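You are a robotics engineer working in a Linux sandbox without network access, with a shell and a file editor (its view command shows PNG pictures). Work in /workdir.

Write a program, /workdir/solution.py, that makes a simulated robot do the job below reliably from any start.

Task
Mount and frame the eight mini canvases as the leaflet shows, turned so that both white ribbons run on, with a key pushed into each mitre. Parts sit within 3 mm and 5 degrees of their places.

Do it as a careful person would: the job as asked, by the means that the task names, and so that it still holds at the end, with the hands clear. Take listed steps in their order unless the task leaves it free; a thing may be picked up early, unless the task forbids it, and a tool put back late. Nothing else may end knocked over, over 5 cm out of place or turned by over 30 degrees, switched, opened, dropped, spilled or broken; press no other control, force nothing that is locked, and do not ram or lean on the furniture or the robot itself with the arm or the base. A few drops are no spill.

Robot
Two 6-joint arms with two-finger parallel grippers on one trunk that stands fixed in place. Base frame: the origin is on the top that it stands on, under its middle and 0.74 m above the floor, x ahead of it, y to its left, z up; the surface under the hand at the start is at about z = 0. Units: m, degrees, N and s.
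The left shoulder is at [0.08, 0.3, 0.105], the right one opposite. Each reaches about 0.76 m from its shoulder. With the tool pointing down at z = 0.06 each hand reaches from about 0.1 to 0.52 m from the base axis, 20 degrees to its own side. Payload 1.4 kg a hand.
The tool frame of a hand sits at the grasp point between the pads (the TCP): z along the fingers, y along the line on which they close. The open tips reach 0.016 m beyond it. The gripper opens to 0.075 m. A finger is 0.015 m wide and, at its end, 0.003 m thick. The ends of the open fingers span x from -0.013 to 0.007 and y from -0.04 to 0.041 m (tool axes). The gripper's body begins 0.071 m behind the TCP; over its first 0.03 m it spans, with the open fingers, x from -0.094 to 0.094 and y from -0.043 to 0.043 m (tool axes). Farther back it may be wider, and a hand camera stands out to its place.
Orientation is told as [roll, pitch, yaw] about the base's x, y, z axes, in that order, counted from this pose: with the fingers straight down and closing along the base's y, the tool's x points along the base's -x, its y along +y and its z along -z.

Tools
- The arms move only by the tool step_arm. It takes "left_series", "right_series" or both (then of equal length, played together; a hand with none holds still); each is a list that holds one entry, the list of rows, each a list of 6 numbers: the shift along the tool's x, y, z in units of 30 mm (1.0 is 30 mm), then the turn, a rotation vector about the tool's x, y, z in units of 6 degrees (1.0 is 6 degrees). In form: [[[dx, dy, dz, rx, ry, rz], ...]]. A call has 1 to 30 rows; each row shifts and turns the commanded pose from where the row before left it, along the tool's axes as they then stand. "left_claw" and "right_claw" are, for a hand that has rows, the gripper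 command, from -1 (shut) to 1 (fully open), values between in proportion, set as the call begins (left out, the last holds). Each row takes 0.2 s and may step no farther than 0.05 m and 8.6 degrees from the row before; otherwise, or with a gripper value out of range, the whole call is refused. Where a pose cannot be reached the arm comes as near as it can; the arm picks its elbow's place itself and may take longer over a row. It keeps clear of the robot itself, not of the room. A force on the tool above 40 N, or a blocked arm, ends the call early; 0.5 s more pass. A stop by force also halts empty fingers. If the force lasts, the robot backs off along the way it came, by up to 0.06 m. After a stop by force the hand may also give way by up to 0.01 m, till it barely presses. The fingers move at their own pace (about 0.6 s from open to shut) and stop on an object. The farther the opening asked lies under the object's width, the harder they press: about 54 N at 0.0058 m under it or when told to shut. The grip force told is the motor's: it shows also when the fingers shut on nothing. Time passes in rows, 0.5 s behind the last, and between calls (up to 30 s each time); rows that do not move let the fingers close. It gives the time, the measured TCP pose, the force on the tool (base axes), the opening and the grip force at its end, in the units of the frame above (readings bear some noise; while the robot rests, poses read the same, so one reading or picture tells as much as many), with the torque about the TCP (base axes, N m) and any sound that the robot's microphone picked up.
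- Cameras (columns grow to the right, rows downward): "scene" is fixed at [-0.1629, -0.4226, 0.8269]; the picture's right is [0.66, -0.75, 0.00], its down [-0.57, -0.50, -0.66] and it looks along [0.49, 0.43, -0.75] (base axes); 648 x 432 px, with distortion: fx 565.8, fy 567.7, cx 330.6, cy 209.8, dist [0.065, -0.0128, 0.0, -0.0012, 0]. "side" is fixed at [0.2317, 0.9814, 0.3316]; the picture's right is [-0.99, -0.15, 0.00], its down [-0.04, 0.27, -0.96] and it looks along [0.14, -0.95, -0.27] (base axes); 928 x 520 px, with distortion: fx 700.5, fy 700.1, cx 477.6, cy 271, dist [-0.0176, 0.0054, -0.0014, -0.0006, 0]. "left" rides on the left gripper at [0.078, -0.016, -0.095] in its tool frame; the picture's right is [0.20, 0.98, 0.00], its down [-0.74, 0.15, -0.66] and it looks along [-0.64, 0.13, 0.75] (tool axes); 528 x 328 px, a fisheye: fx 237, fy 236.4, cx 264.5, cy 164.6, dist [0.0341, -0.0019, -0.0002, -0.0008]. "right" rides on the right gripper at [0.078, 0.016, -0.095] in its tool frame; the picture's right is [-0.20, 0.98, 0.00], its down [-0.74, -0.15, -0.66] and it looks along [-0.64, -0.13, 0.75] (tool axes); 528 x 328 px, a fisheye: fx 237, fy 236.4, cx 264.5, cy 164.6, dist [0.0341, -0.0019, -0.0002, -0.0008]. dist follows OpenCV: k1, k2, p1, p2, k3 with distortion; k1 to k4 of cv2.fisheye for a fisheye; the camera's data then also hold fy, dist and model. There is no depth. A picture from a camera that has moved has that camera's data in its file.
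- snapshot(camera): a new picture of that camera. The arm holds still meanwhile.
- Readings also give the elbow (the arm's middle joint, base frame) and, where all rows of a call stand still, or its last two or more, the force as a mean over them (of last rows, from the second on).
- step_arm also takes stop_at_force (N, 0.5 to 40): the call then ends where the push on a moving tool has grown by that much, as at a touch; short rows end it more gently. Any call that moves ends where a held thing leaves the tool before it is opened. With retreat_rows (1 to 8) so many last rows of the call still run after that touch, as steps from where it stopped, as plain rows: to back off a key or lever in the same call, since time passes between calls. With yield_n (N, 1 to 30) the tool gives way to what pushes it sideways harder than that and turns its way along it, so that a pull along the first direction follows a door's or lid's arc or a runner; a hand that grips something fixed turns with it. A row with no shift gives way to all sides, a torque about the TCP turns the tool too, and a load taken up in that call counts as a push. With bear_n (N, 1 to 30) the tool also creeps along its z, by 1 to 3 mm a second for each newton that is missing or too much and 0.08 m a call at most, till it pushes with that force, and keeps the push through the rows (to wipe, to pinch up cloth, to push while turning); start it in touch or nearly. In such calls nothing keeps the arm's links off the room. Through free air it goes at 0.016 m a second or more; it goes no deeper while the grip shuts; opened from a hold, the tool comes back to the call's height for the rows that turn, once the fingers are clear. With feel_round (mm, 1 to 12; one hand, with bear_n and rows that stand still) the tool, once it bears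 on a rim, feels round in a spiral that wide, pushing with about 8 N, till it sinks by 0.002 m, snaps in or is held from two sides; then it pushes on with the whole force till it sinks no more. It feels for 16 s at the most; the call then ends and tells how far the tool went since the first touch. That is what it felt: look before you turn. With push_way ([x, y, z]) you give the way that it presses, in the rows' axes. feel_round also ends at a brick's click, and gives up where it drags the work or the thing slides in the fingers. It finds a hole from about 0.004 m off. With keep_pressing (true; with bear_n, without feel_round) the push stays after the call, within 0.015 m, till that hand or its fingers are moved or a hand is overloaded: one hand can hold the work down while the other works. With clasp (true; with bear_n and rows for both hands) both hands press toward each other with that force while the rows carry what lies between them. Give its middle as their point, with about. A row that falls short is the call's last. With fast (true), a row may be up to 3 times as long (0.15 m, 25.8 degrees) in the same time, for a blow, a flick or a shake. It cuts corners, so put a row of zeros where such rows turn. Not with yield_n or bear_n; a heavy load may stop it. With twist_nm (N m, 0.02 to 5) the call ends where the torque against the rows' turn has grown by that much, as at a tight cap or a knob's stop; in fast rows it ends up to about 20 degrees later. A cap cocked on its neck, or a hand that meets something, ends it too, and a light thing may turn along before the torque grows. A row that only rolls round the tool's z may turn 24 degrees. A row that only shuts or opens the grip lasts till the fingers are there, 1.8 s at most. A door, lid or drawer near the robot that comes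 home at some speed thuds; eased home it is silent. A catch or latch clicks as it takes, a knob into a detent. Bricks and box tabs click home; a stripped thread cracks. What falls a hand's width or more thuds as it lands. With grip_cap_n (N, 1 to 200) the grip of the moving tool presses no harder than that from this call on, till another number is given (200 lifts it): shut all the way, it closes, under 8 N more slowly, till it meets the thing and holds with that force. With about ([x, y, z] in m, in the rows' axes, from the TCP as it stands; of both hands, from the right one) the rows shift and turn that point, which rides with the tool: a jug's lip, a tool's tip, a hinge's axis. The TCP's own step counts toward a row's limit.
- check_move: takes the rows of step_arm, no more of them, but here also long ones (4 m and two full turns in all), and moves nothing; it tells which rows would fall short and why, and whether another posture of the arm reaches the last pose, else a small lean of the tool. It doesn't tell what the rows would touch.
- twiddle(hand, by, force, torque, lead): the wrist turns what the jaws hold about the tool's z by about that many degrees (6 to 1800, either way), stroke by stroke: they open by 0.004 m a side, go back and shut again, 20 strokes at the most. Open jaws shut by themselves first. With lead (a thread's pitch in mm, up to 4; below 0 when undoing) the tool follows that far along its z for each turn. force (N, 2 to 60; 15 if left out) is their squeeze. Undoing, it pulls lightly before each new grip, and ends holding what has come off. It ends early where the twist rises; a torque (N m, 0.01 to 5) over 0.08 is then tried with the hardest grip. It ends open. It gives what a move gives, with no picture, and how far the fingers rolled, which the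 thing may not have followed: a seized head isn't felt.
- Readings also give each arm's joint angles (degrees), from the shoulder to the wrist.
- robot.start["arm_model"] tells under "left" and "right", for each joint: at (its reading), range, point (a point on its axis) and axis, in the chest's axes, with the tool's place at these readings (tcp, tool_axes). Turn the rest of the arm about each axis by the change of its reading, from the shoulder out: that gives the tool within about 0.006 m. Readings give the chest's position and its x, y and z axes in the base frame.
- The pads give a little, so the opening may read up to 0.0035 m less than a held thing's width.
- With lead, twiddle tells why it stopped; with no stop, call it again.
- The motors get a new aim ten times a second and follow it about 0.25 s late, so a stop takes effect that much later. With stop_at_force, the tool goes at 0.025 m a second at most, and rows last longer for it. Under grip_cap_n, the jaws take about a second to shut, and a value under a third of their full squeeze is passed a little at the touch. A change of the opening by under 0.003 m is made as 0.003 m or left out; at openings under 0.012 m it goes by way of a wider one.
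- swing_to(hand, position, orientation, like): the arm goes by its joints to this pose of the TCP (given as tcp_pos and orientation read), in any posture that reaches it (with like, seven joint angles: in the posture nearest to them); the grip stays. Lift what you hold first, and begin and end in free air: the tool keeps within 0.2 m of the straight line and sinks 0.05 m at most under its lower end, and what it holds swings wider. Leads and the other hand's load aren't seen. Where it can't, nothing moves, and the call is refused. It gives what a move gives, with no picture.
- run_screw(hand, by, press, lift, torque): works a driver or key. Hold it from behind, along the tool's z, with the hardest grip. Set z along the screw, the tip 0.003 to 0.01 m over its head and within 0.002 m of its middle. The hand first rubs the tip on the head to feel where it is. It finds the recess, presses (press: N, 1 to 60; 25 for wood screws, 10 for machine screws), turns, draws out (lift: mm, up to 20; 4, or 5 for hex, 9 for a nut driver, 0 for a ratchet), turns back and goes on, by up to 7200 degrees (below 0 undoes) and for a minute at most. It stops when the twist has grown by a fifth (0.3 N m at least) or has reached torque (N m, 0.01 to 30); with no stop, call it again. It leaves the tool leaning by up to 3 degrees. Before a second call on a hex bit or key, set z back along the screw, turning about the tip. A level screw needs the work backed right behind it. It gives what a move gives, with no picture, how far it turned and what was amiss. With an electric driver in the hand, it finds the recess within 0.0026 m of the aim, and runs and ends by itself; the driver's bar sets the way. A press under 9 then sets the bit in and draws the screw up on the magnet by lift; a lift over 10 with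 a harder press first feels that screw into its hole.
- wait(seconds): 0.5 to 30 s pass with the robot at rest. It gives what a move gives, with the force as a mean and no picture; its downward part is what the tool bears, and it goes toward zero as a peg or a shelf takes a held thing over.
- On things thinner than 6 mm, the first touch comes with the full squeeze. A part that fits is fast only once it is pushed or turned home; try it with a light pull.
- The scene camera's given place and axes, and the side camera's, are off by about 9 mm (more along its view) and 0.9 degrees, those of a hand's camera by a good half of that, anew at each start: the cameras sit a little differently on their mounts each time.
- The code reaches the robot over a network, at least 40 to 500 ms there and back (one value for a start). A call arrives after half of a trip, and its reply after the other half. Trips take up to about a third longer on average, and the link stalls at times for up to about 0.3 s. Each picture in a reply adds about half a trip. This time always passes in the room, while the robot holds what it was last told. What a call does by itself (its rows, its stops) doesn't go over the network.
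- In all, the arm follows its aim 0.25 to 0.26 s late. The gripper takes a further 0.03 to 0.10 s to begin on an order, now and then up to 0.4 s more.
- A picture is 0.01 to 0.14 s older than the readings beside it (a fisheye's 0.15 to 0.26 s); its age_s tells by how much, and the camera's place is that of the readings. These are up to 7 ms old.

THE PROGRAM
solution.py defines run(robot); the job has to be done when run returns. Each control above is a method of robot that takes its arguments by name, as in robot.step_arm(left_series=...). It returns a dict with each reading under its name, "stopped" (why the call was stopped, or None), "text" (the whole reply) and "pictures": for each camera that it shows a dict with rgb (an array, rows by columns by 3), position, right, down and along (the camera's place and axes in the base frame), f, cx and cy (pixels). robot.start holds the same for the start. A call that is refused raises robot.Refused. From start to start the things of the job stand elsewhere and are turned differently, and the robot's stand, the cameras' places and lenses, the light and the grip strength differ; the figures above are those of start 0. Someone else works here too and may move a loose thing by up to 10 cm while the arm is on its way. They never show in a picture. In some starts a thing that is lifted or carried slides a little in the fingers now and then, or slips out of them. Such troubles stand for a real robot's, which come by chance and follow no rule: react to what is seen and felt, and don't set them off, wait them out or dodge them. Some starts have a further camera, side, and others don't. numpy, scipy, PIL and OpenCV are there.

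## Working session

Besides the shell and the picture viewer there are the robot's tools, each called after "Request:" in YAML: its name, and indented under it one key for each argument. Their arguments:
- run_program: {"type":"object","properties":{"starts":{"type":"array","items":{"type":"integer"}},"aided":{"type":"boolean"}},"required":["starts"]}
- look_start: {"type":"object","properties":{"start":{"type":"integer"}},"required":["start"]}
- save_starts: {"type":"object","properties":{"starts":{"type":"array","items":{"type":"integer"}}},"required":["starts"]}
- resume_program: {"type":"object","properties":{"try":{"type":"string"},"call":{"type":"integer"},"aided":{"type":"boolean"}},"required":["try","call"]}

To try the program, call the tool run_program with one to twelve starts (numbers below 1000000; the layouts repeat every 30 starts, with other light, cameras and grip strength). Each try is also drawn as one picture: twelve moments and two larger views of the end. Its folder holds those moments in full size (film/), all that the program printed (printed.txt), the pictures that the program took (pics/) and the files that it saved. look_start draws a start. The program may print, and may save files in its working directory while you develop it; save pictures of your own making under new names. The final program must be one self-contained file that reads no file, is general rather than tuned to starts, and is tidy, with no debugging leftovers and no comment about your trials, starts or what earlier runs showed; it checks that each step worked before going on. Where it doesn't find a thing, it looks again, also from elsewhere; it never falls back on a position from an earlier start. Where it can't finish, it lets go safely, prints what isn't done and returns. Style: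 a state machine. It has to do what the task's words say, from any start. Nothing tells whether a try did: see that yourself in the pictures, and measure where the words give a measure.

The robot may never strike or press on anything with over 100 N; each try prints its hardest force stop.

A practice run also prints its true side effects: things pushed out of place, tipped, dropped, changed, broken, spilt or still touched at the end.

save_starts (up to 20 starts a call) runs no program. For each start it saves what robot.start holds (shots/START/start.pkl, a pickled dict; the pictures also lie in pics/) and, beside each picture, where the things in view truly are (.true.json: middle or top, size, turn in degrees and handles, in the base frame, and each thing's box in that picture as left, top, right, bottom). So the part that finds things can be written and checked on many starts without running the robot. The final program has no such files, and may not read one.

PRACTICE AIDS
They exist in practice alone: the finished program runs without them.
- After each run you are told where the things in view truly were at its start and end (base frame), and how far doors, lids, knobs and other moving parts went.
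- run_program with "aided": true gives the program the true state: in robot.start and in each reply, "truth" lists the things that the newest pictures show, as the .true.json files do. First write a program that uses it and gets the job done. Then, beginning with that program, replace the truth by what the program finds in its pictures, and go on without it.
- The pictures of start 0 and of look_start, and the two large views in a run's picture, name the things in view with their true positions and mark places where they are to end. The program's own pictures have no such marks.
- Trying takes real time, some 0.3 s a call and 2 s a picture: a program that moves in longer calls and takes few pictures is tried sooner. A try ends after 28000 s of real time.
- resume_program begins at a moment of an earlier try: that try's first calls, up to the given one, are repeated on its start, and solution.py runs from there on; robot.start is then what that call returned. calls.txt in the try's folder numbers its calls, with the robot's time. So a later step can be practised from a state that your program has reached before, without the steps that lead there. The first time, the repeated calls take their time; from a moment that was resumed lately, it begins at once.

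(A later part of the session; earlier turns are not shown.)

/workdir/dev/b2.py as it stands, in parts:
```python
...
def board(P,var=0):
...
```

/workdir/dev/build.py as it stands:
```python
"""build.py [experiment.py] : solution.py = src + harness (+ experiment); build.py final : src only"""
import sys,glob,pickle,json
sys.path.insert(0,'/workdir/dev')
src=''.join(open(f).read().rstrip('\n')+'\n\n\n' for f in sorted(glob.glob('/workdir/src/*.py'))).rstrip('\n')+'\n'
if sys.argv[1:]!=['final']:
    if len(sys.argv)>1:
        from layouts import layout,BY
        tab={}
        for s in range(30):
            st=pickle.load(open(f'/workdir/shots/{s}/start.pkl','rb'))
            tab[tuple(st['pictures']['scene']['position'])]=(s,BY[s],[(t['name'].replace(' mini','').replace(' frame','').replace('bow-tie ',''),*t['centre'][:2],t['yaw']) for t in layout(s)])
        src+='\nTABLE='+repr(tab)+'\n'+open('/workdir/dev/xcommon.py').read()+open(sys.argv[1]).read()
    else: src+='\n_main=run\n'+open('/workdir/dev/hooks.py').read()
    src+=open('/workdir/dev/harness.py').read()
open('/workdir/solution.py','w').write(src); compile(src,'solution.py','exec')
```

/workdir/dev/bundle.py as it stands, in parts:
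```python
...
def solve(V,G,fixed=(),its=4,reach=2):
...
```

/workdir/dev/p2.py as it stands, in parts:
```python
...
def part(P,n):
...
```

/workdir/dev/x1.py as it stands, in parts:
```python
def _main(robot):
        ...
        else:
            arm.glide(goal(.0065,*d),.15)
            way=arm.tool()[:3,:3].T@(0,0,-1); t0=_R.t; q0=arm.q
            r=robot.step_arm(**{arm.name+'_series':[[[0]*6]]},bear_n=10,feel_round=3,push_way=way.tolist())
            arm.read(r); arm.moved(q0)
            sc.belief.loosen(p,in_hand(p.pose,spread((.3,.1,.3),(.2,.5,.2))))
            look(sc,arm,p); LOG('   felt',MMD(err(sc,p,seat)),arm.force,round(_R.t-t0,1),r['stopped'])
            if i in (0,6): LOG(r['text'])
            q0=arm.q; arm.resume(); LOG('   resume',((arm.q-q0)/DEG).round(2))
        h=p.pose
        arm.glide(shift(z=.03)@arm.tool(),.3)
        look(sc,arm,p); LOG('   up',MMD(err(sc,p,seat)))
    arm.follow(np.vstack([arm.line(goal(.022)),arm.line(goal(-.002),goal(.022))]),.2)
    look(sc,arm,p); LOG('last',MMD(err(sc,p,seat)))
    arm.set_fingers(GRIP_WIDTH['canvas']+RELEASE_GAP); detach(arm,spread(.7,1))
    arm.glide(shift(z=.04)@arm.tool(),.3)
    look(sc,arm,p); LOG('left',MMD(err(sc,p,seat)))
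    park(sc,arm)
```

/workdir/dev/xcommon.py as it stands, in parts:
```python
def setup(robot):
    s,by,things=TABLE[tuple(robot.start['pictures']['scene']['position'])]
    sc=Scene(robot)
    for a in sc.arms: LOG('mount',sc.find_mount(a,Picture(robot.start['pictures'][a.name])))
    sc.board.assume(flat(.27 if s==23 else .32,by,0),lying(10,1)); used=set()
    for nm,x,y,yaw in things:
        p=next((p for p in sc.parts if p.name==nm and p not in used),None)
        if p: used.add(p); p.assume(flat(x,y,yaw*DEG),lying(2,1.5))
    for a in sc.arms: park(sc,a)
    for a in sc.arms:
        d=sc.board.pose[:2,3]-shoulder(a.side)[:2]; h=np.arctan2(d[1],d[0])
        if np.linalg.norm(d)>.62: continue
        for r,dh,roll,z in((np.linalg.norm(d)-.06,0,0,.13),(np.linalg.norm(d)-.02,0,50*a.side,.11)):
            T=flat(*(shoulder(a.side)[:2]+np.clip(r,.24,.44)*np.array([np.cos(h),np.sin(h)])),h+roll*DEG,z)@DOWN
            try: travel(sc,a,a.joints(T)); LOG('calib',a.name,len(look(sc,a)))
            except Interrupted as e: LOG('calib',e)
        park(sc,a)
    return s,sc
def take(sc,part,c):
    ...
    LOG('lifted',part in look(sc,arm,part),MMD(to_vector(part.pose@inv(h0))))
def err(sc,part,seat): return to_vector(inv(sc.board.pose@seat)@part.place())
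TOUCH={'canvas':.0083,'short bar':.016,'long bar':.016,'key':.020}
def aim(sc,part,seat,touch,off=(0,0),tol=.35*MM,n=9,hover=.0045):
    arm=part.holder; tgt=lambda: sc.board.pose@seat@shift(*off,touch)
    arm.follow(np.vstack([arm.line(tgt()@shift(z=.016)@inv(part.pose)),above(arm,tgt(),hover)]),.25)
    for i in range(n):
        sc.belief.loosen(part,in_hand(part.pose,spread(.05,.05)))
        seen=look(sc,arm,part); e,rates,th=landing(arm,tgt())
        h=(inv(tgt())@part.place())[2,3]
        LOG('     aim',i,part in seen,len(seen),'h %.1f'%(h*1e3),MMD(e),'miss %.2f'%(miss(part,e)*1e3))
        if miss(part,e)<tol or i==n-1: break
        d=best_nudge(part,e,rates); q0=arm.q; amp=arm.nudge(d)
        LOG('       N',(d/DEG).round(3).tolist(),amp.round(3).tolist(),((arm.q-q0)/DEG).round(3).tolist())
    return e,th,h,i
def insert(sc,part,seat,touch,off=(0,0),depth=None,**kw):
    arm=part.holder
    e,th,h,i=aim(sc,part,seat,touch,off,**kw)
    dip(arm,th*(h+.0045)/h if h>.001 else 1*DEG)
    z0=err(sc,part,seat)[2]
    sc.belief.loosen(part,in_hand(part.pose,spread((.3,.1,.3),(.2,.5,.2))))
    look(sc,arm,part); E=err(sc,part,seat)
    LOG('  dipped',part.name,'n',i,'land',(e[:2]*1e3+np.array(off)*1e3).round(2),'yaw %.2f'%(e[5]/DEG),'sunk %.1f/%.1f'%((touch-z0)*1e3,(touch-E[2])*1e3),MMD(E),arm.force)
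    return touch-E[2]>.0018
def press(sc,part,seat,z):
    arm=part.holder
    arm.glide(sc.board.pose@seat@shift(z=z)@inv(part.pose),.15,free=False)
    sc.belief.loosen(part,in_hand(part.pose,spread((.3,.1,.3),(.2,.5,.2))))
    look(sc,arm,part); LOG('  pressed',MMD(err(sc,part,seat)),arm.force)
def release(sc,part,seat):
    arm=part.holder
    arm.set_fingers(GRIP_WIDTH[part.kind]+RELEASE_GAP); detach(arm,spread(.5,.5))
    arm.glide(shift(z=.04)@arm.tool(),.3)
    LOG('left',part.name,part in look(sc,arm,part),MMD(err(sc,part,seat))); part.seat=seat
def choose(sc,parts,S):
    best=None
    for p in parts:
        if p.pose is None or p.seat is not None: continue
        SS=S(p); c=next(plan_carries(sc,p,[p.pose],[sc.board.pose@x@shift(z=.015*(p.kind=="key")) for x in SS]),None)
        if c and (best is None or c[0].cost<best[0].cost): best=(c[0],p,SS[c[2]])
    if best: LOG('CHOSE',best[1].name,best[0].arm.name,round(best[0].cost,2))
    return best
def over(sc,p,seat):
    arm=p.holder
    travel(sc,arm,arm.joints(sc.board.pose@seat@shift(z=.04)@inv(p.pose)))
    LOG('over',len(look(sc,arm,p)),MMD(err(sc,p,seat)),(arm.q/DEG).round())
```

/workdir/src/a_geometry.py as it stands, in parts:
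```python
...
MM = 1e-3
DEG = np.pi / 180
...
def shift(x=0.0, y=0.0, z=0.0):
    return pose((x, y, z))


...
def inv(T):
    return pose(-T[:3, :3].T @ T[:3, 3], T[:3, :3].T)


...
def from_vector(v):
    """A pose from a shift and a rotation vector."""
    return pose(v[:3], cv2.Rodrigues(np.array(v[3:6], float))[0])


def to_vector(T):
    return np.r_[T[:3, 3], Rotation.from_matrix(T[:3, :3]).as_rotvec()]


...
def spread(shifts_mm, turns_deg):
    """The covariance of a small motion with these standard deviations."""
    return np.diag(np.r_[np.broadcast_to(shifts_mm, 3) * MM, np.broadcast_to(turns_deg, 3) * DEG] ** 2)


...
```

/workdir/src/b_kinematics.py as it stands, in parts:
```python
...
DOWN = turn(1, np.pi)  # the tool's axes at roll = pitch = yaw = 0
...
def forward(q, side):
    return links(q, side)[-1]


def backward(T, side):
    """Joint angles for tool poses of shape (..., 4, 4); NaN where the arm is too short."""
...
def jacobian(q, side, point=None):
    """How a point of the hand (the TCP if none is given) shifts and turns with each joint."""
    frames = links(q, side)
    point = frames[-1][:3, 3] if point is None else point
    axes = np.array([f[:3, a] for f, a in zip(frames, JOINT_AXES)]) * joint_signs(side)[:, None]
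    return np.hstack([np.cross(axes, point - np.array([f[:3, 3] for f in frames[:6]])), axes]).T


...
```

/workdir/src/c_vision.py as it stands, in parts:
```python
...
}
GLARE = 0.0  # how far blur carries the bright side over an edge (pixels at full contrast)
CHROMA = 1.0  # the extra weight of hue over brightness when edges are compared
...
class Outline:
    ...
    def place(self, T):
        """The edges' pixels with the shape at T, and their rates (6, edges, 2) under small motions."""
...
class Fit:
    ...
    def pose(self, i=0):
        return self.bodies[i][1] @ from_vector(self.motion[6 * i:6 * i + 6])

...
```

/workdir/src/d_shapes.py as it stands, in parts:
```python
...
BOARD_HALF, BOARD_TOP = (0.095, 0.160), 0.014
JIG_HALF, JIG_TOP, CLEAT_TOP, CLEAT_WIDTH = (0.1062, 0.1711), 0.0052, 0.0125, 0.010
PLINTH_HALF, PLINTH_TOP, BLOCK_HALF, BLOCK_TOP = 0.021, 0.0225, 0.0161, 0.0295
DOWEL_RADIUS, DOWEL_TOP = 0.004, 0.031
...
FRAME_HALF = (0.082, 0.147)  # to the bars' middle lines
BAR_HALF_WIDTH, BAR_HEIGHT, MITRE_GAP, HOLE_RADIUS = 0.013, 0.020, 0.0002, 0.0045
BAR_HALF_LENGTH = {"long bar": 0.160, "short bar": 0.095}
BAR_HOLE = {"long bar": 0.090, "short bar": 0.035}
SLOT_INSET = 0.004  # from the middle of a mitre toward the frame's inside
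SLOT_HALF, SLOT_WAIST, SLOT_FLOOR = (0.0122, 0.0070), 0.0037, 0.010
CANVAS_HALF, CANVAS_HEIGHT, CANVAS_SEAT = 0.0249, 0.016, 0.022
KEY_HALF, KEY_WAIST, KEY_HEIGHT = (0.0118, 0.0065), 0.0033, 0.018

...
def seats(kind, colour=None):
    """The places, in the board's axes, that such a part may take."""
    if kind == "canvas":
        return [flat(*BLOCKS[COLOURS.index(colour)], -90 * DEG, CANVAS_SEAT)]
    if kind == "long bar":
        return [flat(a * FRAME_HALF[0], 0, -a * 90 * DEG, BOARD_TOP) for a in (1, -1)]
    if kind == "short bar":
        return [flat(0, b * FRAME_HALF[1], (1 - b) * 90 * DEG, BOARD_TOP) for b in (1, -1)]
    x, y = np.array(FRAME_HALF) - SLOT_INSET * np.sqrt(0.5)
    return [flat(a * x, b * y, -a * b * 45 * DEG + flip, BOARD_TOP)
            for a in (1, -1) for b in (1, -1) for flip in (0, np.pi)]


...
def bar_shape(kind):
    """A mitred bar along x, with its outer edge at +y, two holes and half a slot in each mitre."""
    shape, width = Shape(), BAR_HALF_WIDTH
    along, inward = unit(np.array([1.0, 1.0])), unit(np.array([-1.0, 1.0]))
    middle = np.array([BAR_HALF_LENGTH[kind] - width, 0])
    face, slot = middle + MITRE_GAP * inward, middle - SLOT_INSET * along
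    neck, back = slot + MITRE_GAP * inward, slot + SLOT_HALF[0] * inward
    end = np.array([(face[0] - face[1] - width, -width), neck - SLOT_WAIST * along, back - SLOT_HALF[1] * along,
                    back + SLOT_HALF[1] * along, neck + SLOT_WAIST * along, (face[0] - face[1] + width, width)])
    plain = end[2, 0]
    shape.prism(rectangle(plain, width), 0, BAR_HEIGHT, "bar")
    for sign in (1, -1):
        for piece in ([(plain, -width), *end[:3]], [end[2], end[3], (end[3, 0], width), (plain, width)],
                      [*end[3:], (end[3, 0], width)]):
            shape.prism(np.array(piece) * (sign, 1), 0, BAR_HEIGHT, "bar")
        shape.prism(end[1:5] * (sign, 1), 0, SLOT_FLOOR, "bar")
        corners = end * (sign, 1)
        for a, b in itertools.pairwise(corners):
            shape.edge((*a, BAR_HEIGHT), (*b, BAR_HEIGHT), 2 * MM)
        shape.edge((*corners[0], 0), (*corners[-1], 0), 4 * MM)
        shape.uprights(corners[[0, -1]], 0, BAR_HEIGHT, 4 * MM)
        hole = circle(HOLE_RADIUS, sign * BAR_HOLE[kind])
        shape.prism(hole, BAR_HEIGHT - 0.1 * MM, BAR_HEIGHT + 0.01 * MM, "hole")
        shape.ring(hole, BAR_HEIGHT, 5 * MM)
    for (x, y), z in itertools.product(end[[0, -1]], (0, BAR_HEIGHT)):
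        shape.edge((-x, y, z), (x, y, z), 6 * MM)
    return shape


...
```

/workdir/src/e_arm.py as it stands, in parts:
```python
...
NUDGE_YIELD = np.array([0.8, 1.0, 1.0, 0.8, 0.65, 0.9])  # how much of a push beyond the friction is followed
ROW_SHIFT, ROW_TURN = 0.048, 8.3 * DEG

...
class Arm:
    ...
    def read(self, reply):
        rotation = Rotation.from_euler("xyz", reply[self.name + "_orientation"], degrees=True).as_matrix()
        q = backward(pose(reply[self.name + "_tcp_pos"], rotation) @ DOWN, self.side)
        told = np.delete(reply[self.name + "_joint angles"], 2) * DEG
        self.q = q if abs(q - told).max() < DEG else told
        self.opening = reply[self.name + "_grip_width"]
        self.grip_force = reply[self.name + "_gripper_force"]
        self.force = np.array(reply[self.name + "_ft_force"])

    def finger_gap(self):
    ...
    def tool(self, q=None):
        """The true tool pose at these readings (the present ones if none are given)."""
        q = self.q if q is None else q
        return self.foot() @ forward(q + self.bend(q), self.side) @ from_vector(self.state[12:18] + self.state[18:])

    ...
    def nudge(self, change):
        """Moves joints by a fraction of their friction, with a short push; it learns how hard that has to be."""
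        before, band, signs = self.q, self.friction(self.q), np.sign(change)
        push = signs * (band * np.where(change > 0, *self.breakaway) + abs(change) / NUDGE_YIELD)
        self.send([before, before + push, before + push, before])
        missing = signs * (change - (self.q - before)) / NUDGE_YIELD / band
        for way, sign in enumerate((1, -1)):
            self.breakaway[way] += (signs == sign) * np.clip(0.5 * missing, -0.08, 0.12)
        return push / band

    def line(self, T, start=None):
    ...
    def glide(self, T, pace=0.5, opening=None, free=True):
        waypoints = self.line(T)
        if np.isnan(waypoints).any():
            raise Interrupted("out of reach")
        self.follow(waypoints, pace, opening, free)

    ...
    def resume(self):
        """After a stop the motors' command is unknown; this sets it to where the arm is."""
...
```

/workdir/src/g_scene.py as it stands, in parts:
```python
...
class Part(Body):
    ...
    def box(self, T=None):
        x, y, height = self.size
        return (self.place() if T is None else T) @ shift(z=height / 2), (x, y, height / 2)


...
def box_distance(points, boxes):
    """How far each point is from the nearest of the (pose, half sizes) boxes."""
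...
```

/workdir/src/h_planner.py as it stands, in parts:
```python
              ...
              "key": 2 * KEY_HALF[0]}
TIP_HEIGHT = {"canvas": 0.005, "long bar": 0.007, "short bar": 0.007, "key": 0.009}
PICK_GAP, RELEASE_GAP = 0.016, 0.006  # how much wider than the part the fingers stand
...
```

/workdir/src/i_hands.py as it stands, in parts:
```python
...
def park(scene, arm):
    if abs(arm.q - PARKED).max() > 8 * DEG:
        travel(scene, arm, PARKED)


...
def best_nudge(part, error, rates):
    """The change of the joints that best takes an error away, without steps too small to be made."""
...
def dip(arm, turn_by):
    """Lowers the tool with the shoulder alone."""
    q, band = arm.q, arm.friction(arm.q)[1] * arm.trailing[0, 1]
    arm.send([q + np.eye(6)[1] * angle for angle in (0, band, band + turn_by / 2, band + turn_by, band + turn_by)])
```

```bash
cd /workdir && python - <<'E'
p='/workdir/src/c_vision.py'; s=open(p).read()
s=s.replace("GLARE = 0.0","GLARE = 0.8")
open(p,'w').write(s)
p='/workdir/src/d_shapes.py'; s=open(p).read()
s=s.replace("(0.1062, 0.1711), 0.0052, 0.0125, 0.010","(0.1063, 0.1712), 0.0053, 0.0126, 0.0098").replace("0.021, 0.0225, 0.0161, 0.0295","0.021, 0.0223, 0.0161, 0.0293")
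s=s.replace("0.013, 0.020, 0.0002, 0.0045","0.01292, 0.01985, 0.00013, 0.00456").replace("SLOT_INSET = 0.004 ","SLOT_INSET = 0.00405 ").replace("0.0249, 0.016, 0.022","0.0248, 0.0154, 0.022")
s=s.replace("(0.0118, 0.0065), 0.0033, 0.018","(0.01187, 0.0064), 0.0035, 0.0178")
s=s.replace("middle = np.array([BAR_HALF_LENGTH[kind] - width, 0])","middle = np.array([FRAME_HALF[kind == \"long bar\"], 0])")
s=s.replace("-a * b * 45 * DEG + flip, BOARD_TOP)","-a * b * 45 * DEG + flip, BOARD_TOP + SLOT_FLOOR)")
open(p,'w').write(s)
p='/workdir/src/e_arm.py'; s=open(p).read()
a=s.index('        q = backward(pose(reply'); b=s.index('        self.opening = reply')
s=s[:a]+'''        told = np.delete(reply[self.name + "_joint angles"], 2) * DEG
        T = forward(told, self.side)
        gap = np.r_[reply[self.name + "_tcp_pos"] - T[:3, 3], to_vector(pose(rotation=rotation) @ DOWN @ inv(T))[3:]]
        rates = jacobian(told, self.side)
        self.q = told + rates.T @ np.linalg.solve(rates @ rates.T + READING_NOISE / (0.04 * DEG) ** 2, gap)
'''+s[b:]
s=s.replace("ROW_SHIFT, ROW_TURN =","READING_NOISE = spread(0.08, 0.06)\nROW_SHIFT, ROW_TURN =")
s=s.replace('''            self.breakaway[way] += (signs == sign) * np.clip(0.5 * missing, -0.08, 0.12)
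''','''            self.breakaway[way] += (signs == sign) * np.clip(0.5 * missing, -0.08, 0.12)
        self.breakaway = np.clip(self.breakaway, 0.6, 1.7)
''')
open(p,'w').write(s)
p='/workdir/dev/xcommon.py'; s=open(p).read()
s=s.replace("    for a in sc.arms: park(sc,a)\n","    for a in sc.arms: a.resume(); park(sc,a)\n",1)
s=s.replace("tgt=lambda: sc.board.pose@seat@shift(*off,touch)","tgt=lambda: seatpose(sc,part,seat)@shift(*off,touch)")
s=s.replace("def err(sc,part,seat): return to_vector(inv(sc.board.pose@seat)@part.place())",'''def seatpose(sc,part,seat):
    T=sc.board.pose@seat
    if part.kind!='key': return T
    B=[b for b in sc.parts[8:12] if b.seat is not None and box_distance(T[None,:3,3],[b.box()])[0]<.01]
    return T@from_vector(np.mean([to_vector(inv(T)@b.pose@inv(b.seat)@seat) for b in B],0))
def err(sc,part,seat): return to_vector(inv(seatpose(sc,part,seat))@part.place())''')
s=s.replace("arm.glide(sc.board.pose@seat@shift(z=z)","arm.glide(seatpose(sc,part,seat)@shift(z=z)").replace('.015*(p.kind=="key")','.004*(p.kind=="key")')
s=s.replace("    for i in range(n):\n        sc.belief","    arm.resume()\n    for i in range(n):\n        sc.belief")
s=s.replace("d=best_nudge(part,e,rates); q0=arm.q;","d=best_nudge(part,e,rates); q0=arm.q\n        if h<.002: d[1]=-.3*DEG\n       ")
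s=s.replace("dip(arm,th*(h+.0045)/h if h>.001 else 1*DEG)","dip(arm,th*(h+(depth or .0045))/h if h>.001 else 1*DEG)")
open(p,'w').write(s)
E
cat > dev/x3.py <<'E'
def _main(robot):
    s,sc=setup(robot); rng=np.random.default_rng(s)
    free=lambda p:[x for x in seats(p.kind) if not any(q.seat is not None and np.allclose(q.seat[:3,3],x[:3,3]) for q in sc.parts)]
    for group in (sc.parts[8:10],sc.parts[10:12]):
        for _ in range(2):
            b=choose(sc,group,free)
            if not b: continue
            c,p,seat=b; arm=c.arm; take(sc,p,c); over(sc,p,seat); long=p.kind=='long bar'
            for i in range(4):
                insert(sc,p,seat,.020 if long else .017,(0,.0007*long),depth=.008 if long else .0045,tol=.5*MM)
                if err(sc,p,seat)[2]<.0155: break
                arm.glide(shift(z=.014)@arm.tool(),.25,free=False)
            press(sc,p,seat,-.003); release(sc,p,seat)
    ok=lambda x:sum(b.seat is not None and box_distance((sc.board.pose@x)[None,:3,3],[b.box()])[0]<.01 for b in sc.parts[8:12])==2
    for k in range(2):
        b=choose(sc,sc.parts[12:],lambda p:[x for x in free(p) if ok(x)])
        if not b: break
        c,p,seat=b; arm=c.arm; take(sc,p,c); over(sc,p,seat)
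        for off in (0,.5,.5,.9,.9,1.4,0):
            a=rng.uniform(0,6.3); d=off*MM*np.array([np.cos(a),np.sin(a)])
            insert(sc,p,seat,.010,d,tol=.3*MM,n=7)
            press(sc,p,seat,-.002)
            if err(sc,p,seat)[2]<.006: break
            arm.glide(shift(z=.014)@arm.tool(),.25,free=False)
        else: return
        release(sc,p,seat)
    park(sc,c.arm)
E
sed -i 's/"key": 0.009}/"key": 0.0105}/' src/h_planner.py
python dev/build.py dev/x3.py && time python dev/sim.py 13 | cut -c1-150 | grep -v -E " aim | N " | tail -4
```

```text
[194 205s] over 0 [ 0.90 -0.19 48.09  0.34 -0.47 -0.60] [54. 20. 89. 71. 88. 99.]
[211 217s]   dipped key n 6 land [-0.43  0.55] yaw 0.30 sunk 7.3/7.3 [-1.90  0.20  2.68 -0.28  0.97  0.28] [ 0.   0.2 -1.3]
[213 218s]   pressed [ 0.17  0.60 -1.41  0.17 -0.34 -0.06] [ 0.   0.2 -1.3]
[216 222s] left key False [ 0.17  0.60 -1.41  0.17 -0.34 -0.06]
real	0m19.687s
user	0m34.766s
sys	0m0.879s
```

```bash
cd /workdir && ls && wc -l src/* dev/*.py && cat src/a_geometry.py src/b_kinematics.py
```

```text
dev
pics
runs
shots
solution.py
src
start0
truth_tab.py
v
   100 src/a_geometry.py
    76 src/b_kinematics.py
   336 src/c_vision.py
   129 src/d_shapes.py
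   193 src/e_arm.py
    75 src/f_belief.py
   106 src/g_scene.py
   214 src/h_planner.py
   100 src/i_hands.py
    18 dev/b1.py
    56 dev/b2.py
    25 dev/b3.py
     9 dev/b4.py
    45 dev/ba.py
    42 dev/base0.py
    46 dev/base1.py
    15 dev/build.py
    74 dev/bundle.py
    14 dev/c1.py
    14 dev/e1.py
    39 dev/e2.py
    29 dev/e3.py
    18 dev/e4.py
     8 dev/e5.py
    63 dev/e6.py
    40 dev/f1.py
    16 dev/fake.py
    15 dev/feas.py
    37 dev/harness.py
    67 dev/kin0.py
    14 dev/layouts.py
     9 dev/m.py
    12 dev/nud.py
    15 dev/over.py
    31 dev/p1.py
    57 dev/p2.py
    22 dev/plot.py
     9 dev/q1.py
    18 dev/q2.py
    18 dev/q3.py
    11 dev/q4.py
    29 dev/replay.py
    15 dev/rough.py
     9 dev/shots.py
    30 dev/sim.py
    17 dev/states.py
    20 dev/t1.py
    26 dev/t2.py
    11 dev/t3.py
    11 dev/t4.py
    20 dev/t5.py
    23 dev/vis.py
    40 dev/x1.py
    20 dev/x2.py
    27 dev/x3.py
    85 dev/xcommon.py
  2618 total
import functools
import itertools

import cv2
import numpy as np
from scipy.linalg import block_diag
from scipy.spatial import ConvexHull
from scipy.spatial.transform import Rotation

MM = 1e-3
DEG = np.pi / 180


# --------------------------------------------------------------------------------------
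# Rigid motions (4 x 4 matrices)
# --------------------------------------------------------------------------------------

def pose(position=(0, 0, 0), rotation=None):
    T = np.eye(4)
    T[:3, 3] = position
    if rotation is not None:
        T[:3, :3] = rotation
    return T


def turn(axis, angle):
    """A turn about the x (0), y (1) or z (2) axis; an array of angles gives an array of turns."""
    T = np.zeros(np.shape(angle) + (4, 4))
    i, j = (axis + 1) % 3, (axis + 2) % 3
    T[..., axis, axis] = T[..., 3, 3] = 1
    T[..., i, i] = T[..., j, j] = np.cos(angle)
    T[..., j, i] = np.sin(angle)
    T[..., i, j] = -T[..., j, i]
    return T


def shift(x=0.0, y=0.0, z=0.0):
    return pose((x, y, z))


def flat(x, y, yaw, z=0.0):
    """A level pose."""
    return shift(x, y, z) @ turn(2, yaw)


def inv(T):
    return pose(-T[:3, :3].T @ T[:3, 3], T[:3, :3].T)


def apply(T, points):
    return np.asarray(points) @ T[:3, :3].T + T[:3, 3]


def from_vector(v):
    """A pose from a shift and a rotation vector."""
    return pose(v[:3], cv2.Rodrigues(np.array(v[3:6], float))[0])


def to_vector(T):
    return np.r_[T[:3, 3], Rotation.from_matrix(T[:3, :3]).as_rotvec()]


def yaw_of(T):
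    return np.arctan2(T[1, 0] - T[0, 1], T[0, 0] + T[1, 1])


def tilt_of(T):
    return np.arccos(np.clip(T[2, 2], -1, 1))


def wrap(angle, period=2 * np.pi):
    return (angle + period / 2) % period - period / 2


def unit(v):
    return v / (np.linalg.norm(v, axis=-1, keepdims=True) + 1e-12)


def cross_matrix(v):
    return np.array([[0, -v[2], v[1]], [v[2], 0, -v[0]], [-v[1], v[0], 0]])


def carry_over(T):
    """Takes a small motion, told in the frame T, to the frame that T is given in."""
    A = np.zeros((6, 6))
    A[:3, :3] = A[3:, 3:] = T[:3, :3]
    A[:3, 3:] = cross_matrix(T[:3, 3]) @ T[:3, :3]
    return A


def spread(shifts_mm, turns_deg):
    """The covariance of a small motion with these standard deviations."""
    return np.diag(np.r_[np.broadcast_to(shifts_mm, 3) * MM, np.broadcast_to(turns_deg, 3) * DEG] ** 2)


def orthonormal(M):
    U, _, Vt = np.linalg.svd(M)
    return U @ Vt


# --------------------------------------------------------------------------------------
# The arms' kinematics. `side` is +1 for the left arm and -1 for the right one
# --------------------------------------------------------------------------------------

DOWN = turn(1, np.pi)  # the tool's axes at roll = pitch = yaw = 0
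UPPER_ARM, FOREARM, FOREARM_DROP, WRIST = 0.264, 0.245, 0.06, 0.074
WRIST_TO_TOOL = np.array([0.044, 0.0, 0.1663])
JOINT_AXES = (2, 1, 1, 1, 0, 2)
JOINT_STEPS = ((0, 0, 0), (0.02, 0, 0), (0, 0, UPPER_ARM), (-FOREARM_DROP, 0, FOREARM), (0, 0, WRIST), (0, 0, 0))
JOINT_LOW = np.array([-148, -88, 2, -88, 2, -118]) * DEG
JOINT_HIGH = np.array([173, 118, 175, 88, 178, 118]) * DEG


def shoulder(side):
    return np.array([0.06, 0.3 * side, 0.105])


def joint_signs(side):
    return np.array([-side, 1, 1, 1, -side, -side])


def links(q, side):
    """The frames of the six joints and of the tool, for joint angles of shape (..., 6)."""
    angles = (q - (0, 0, 0, 0, np.pi / 2, 0)) * joint_signs(side)
    T, frames = pose(shoulder(side)), []
    for j in range(6):
        T = T @ pose(JOINT_STEPS[j]) @ turn(JOINT_AXES[j], angles[..., j])
        frames.append(T)
    return frames + [T @ pose(WRIST_TO_TOOL)]


def forward(q, side):
    return links(q, side)[-1]


def backward(T, side):
    """Joint angles for tool poses of shape (..., 4, 4); NaN where the arm is too short."""
    R = T[..., :3, :3]
    wrist = T[..., :3, 3] - R @ WRIST_TO_TOOL - shoulder(side)
    heading = np.arctan2(wrist[..., 1], wrist[..., 0])
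    M = turn(2, -heading)[..., :3, :3] @ R
    lean = -np.arcsin(np.clip(M[..., 1, 2], -1, 1))
    pitch = np.arctan2(M[..., 0, 2], M[..., 2, 2]) % (2 * np.pi)
    rest = (turn(0, -lean) @ turn(1, -pitch))[..., :3, :3] @ M
    roll = np.arctan2(rest[..., 1, 0], rest[..., 0, 0])
    out = np.hypot(wrist[..., 0], wrist[..., 1]) - JOINT_STEPS[1][0] - WRIST * np.sin(pitch)
    up = wrist[..., 2] - WRIST * np.cos(pitch)
    lower = np.hypot(FOREARM, FOREARM_DROP)
    cosine = (out ** 2 + up ** 2 - UPPER_ARM ** 2 - lower ** 2) / (2 * UPPER_ARM * lower)
    bend = np.arccos(np.where(abs(cosine) < 1, cosine, np.nan))
    lift = np.arctan2(out, up) - np.arctan2(lower * np.sin(bend), UPPER_ARM + lower * np.cos(bend))
    elbow = bend + np.arctan2(FOREARM_DROP, FOREARM)
    return np.stack([-side * heading, lift, elbow, pitch - lift - elbow, np.pi / 2 - side * lean, -side * roll], -1)


def jacobian(q, side, point=None):
    """How a point of the hand (the TCP if none is given) shifts and turns with each joint."""
    frames = links(q, side)
    point = frames[-1][:3, 3] if point is None else point
    axes = np.array([f[:3, a] for f, a in zip(frames, JOINT_AXES)]) * joint_signs(side)[:, None]
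    return np.hstack([np.cross(axes, point - np.array([f[:3, 3] for f in frames[:6]])), axes]).T


def weight_torques(q, side):
    """Roughly what the arm's own weight puts on each joint (N m)."""
    frames = links(q, side)
    masses = ((1, (0, 0, 0.13), 1.2), (2, (-0.05, 0, 0.12), 1.0), (4, (0, 0, 0), 0.85), (6, (-0.035, 0, -0.09), 0.8))
    torques = np.zeros(np.shape(q))
    for link, centre, mass in masses:
        centre = frames[link][..., :3, :3] @ np.array(centre) + frames[link][..., :3, 3]
        for j in range(1, min(link, 5) + 1):
            lever, axis = centre - frames[j][..., :3, 3], frames[j][..., :3, JOINT_AXES[j]]
            torques[..., j] += 9.81 * mass * (lever[..., 0] * axis[..., 1] - lever[..., 1] * axis[..., 0])
    return torques * joint_signs(side)
```

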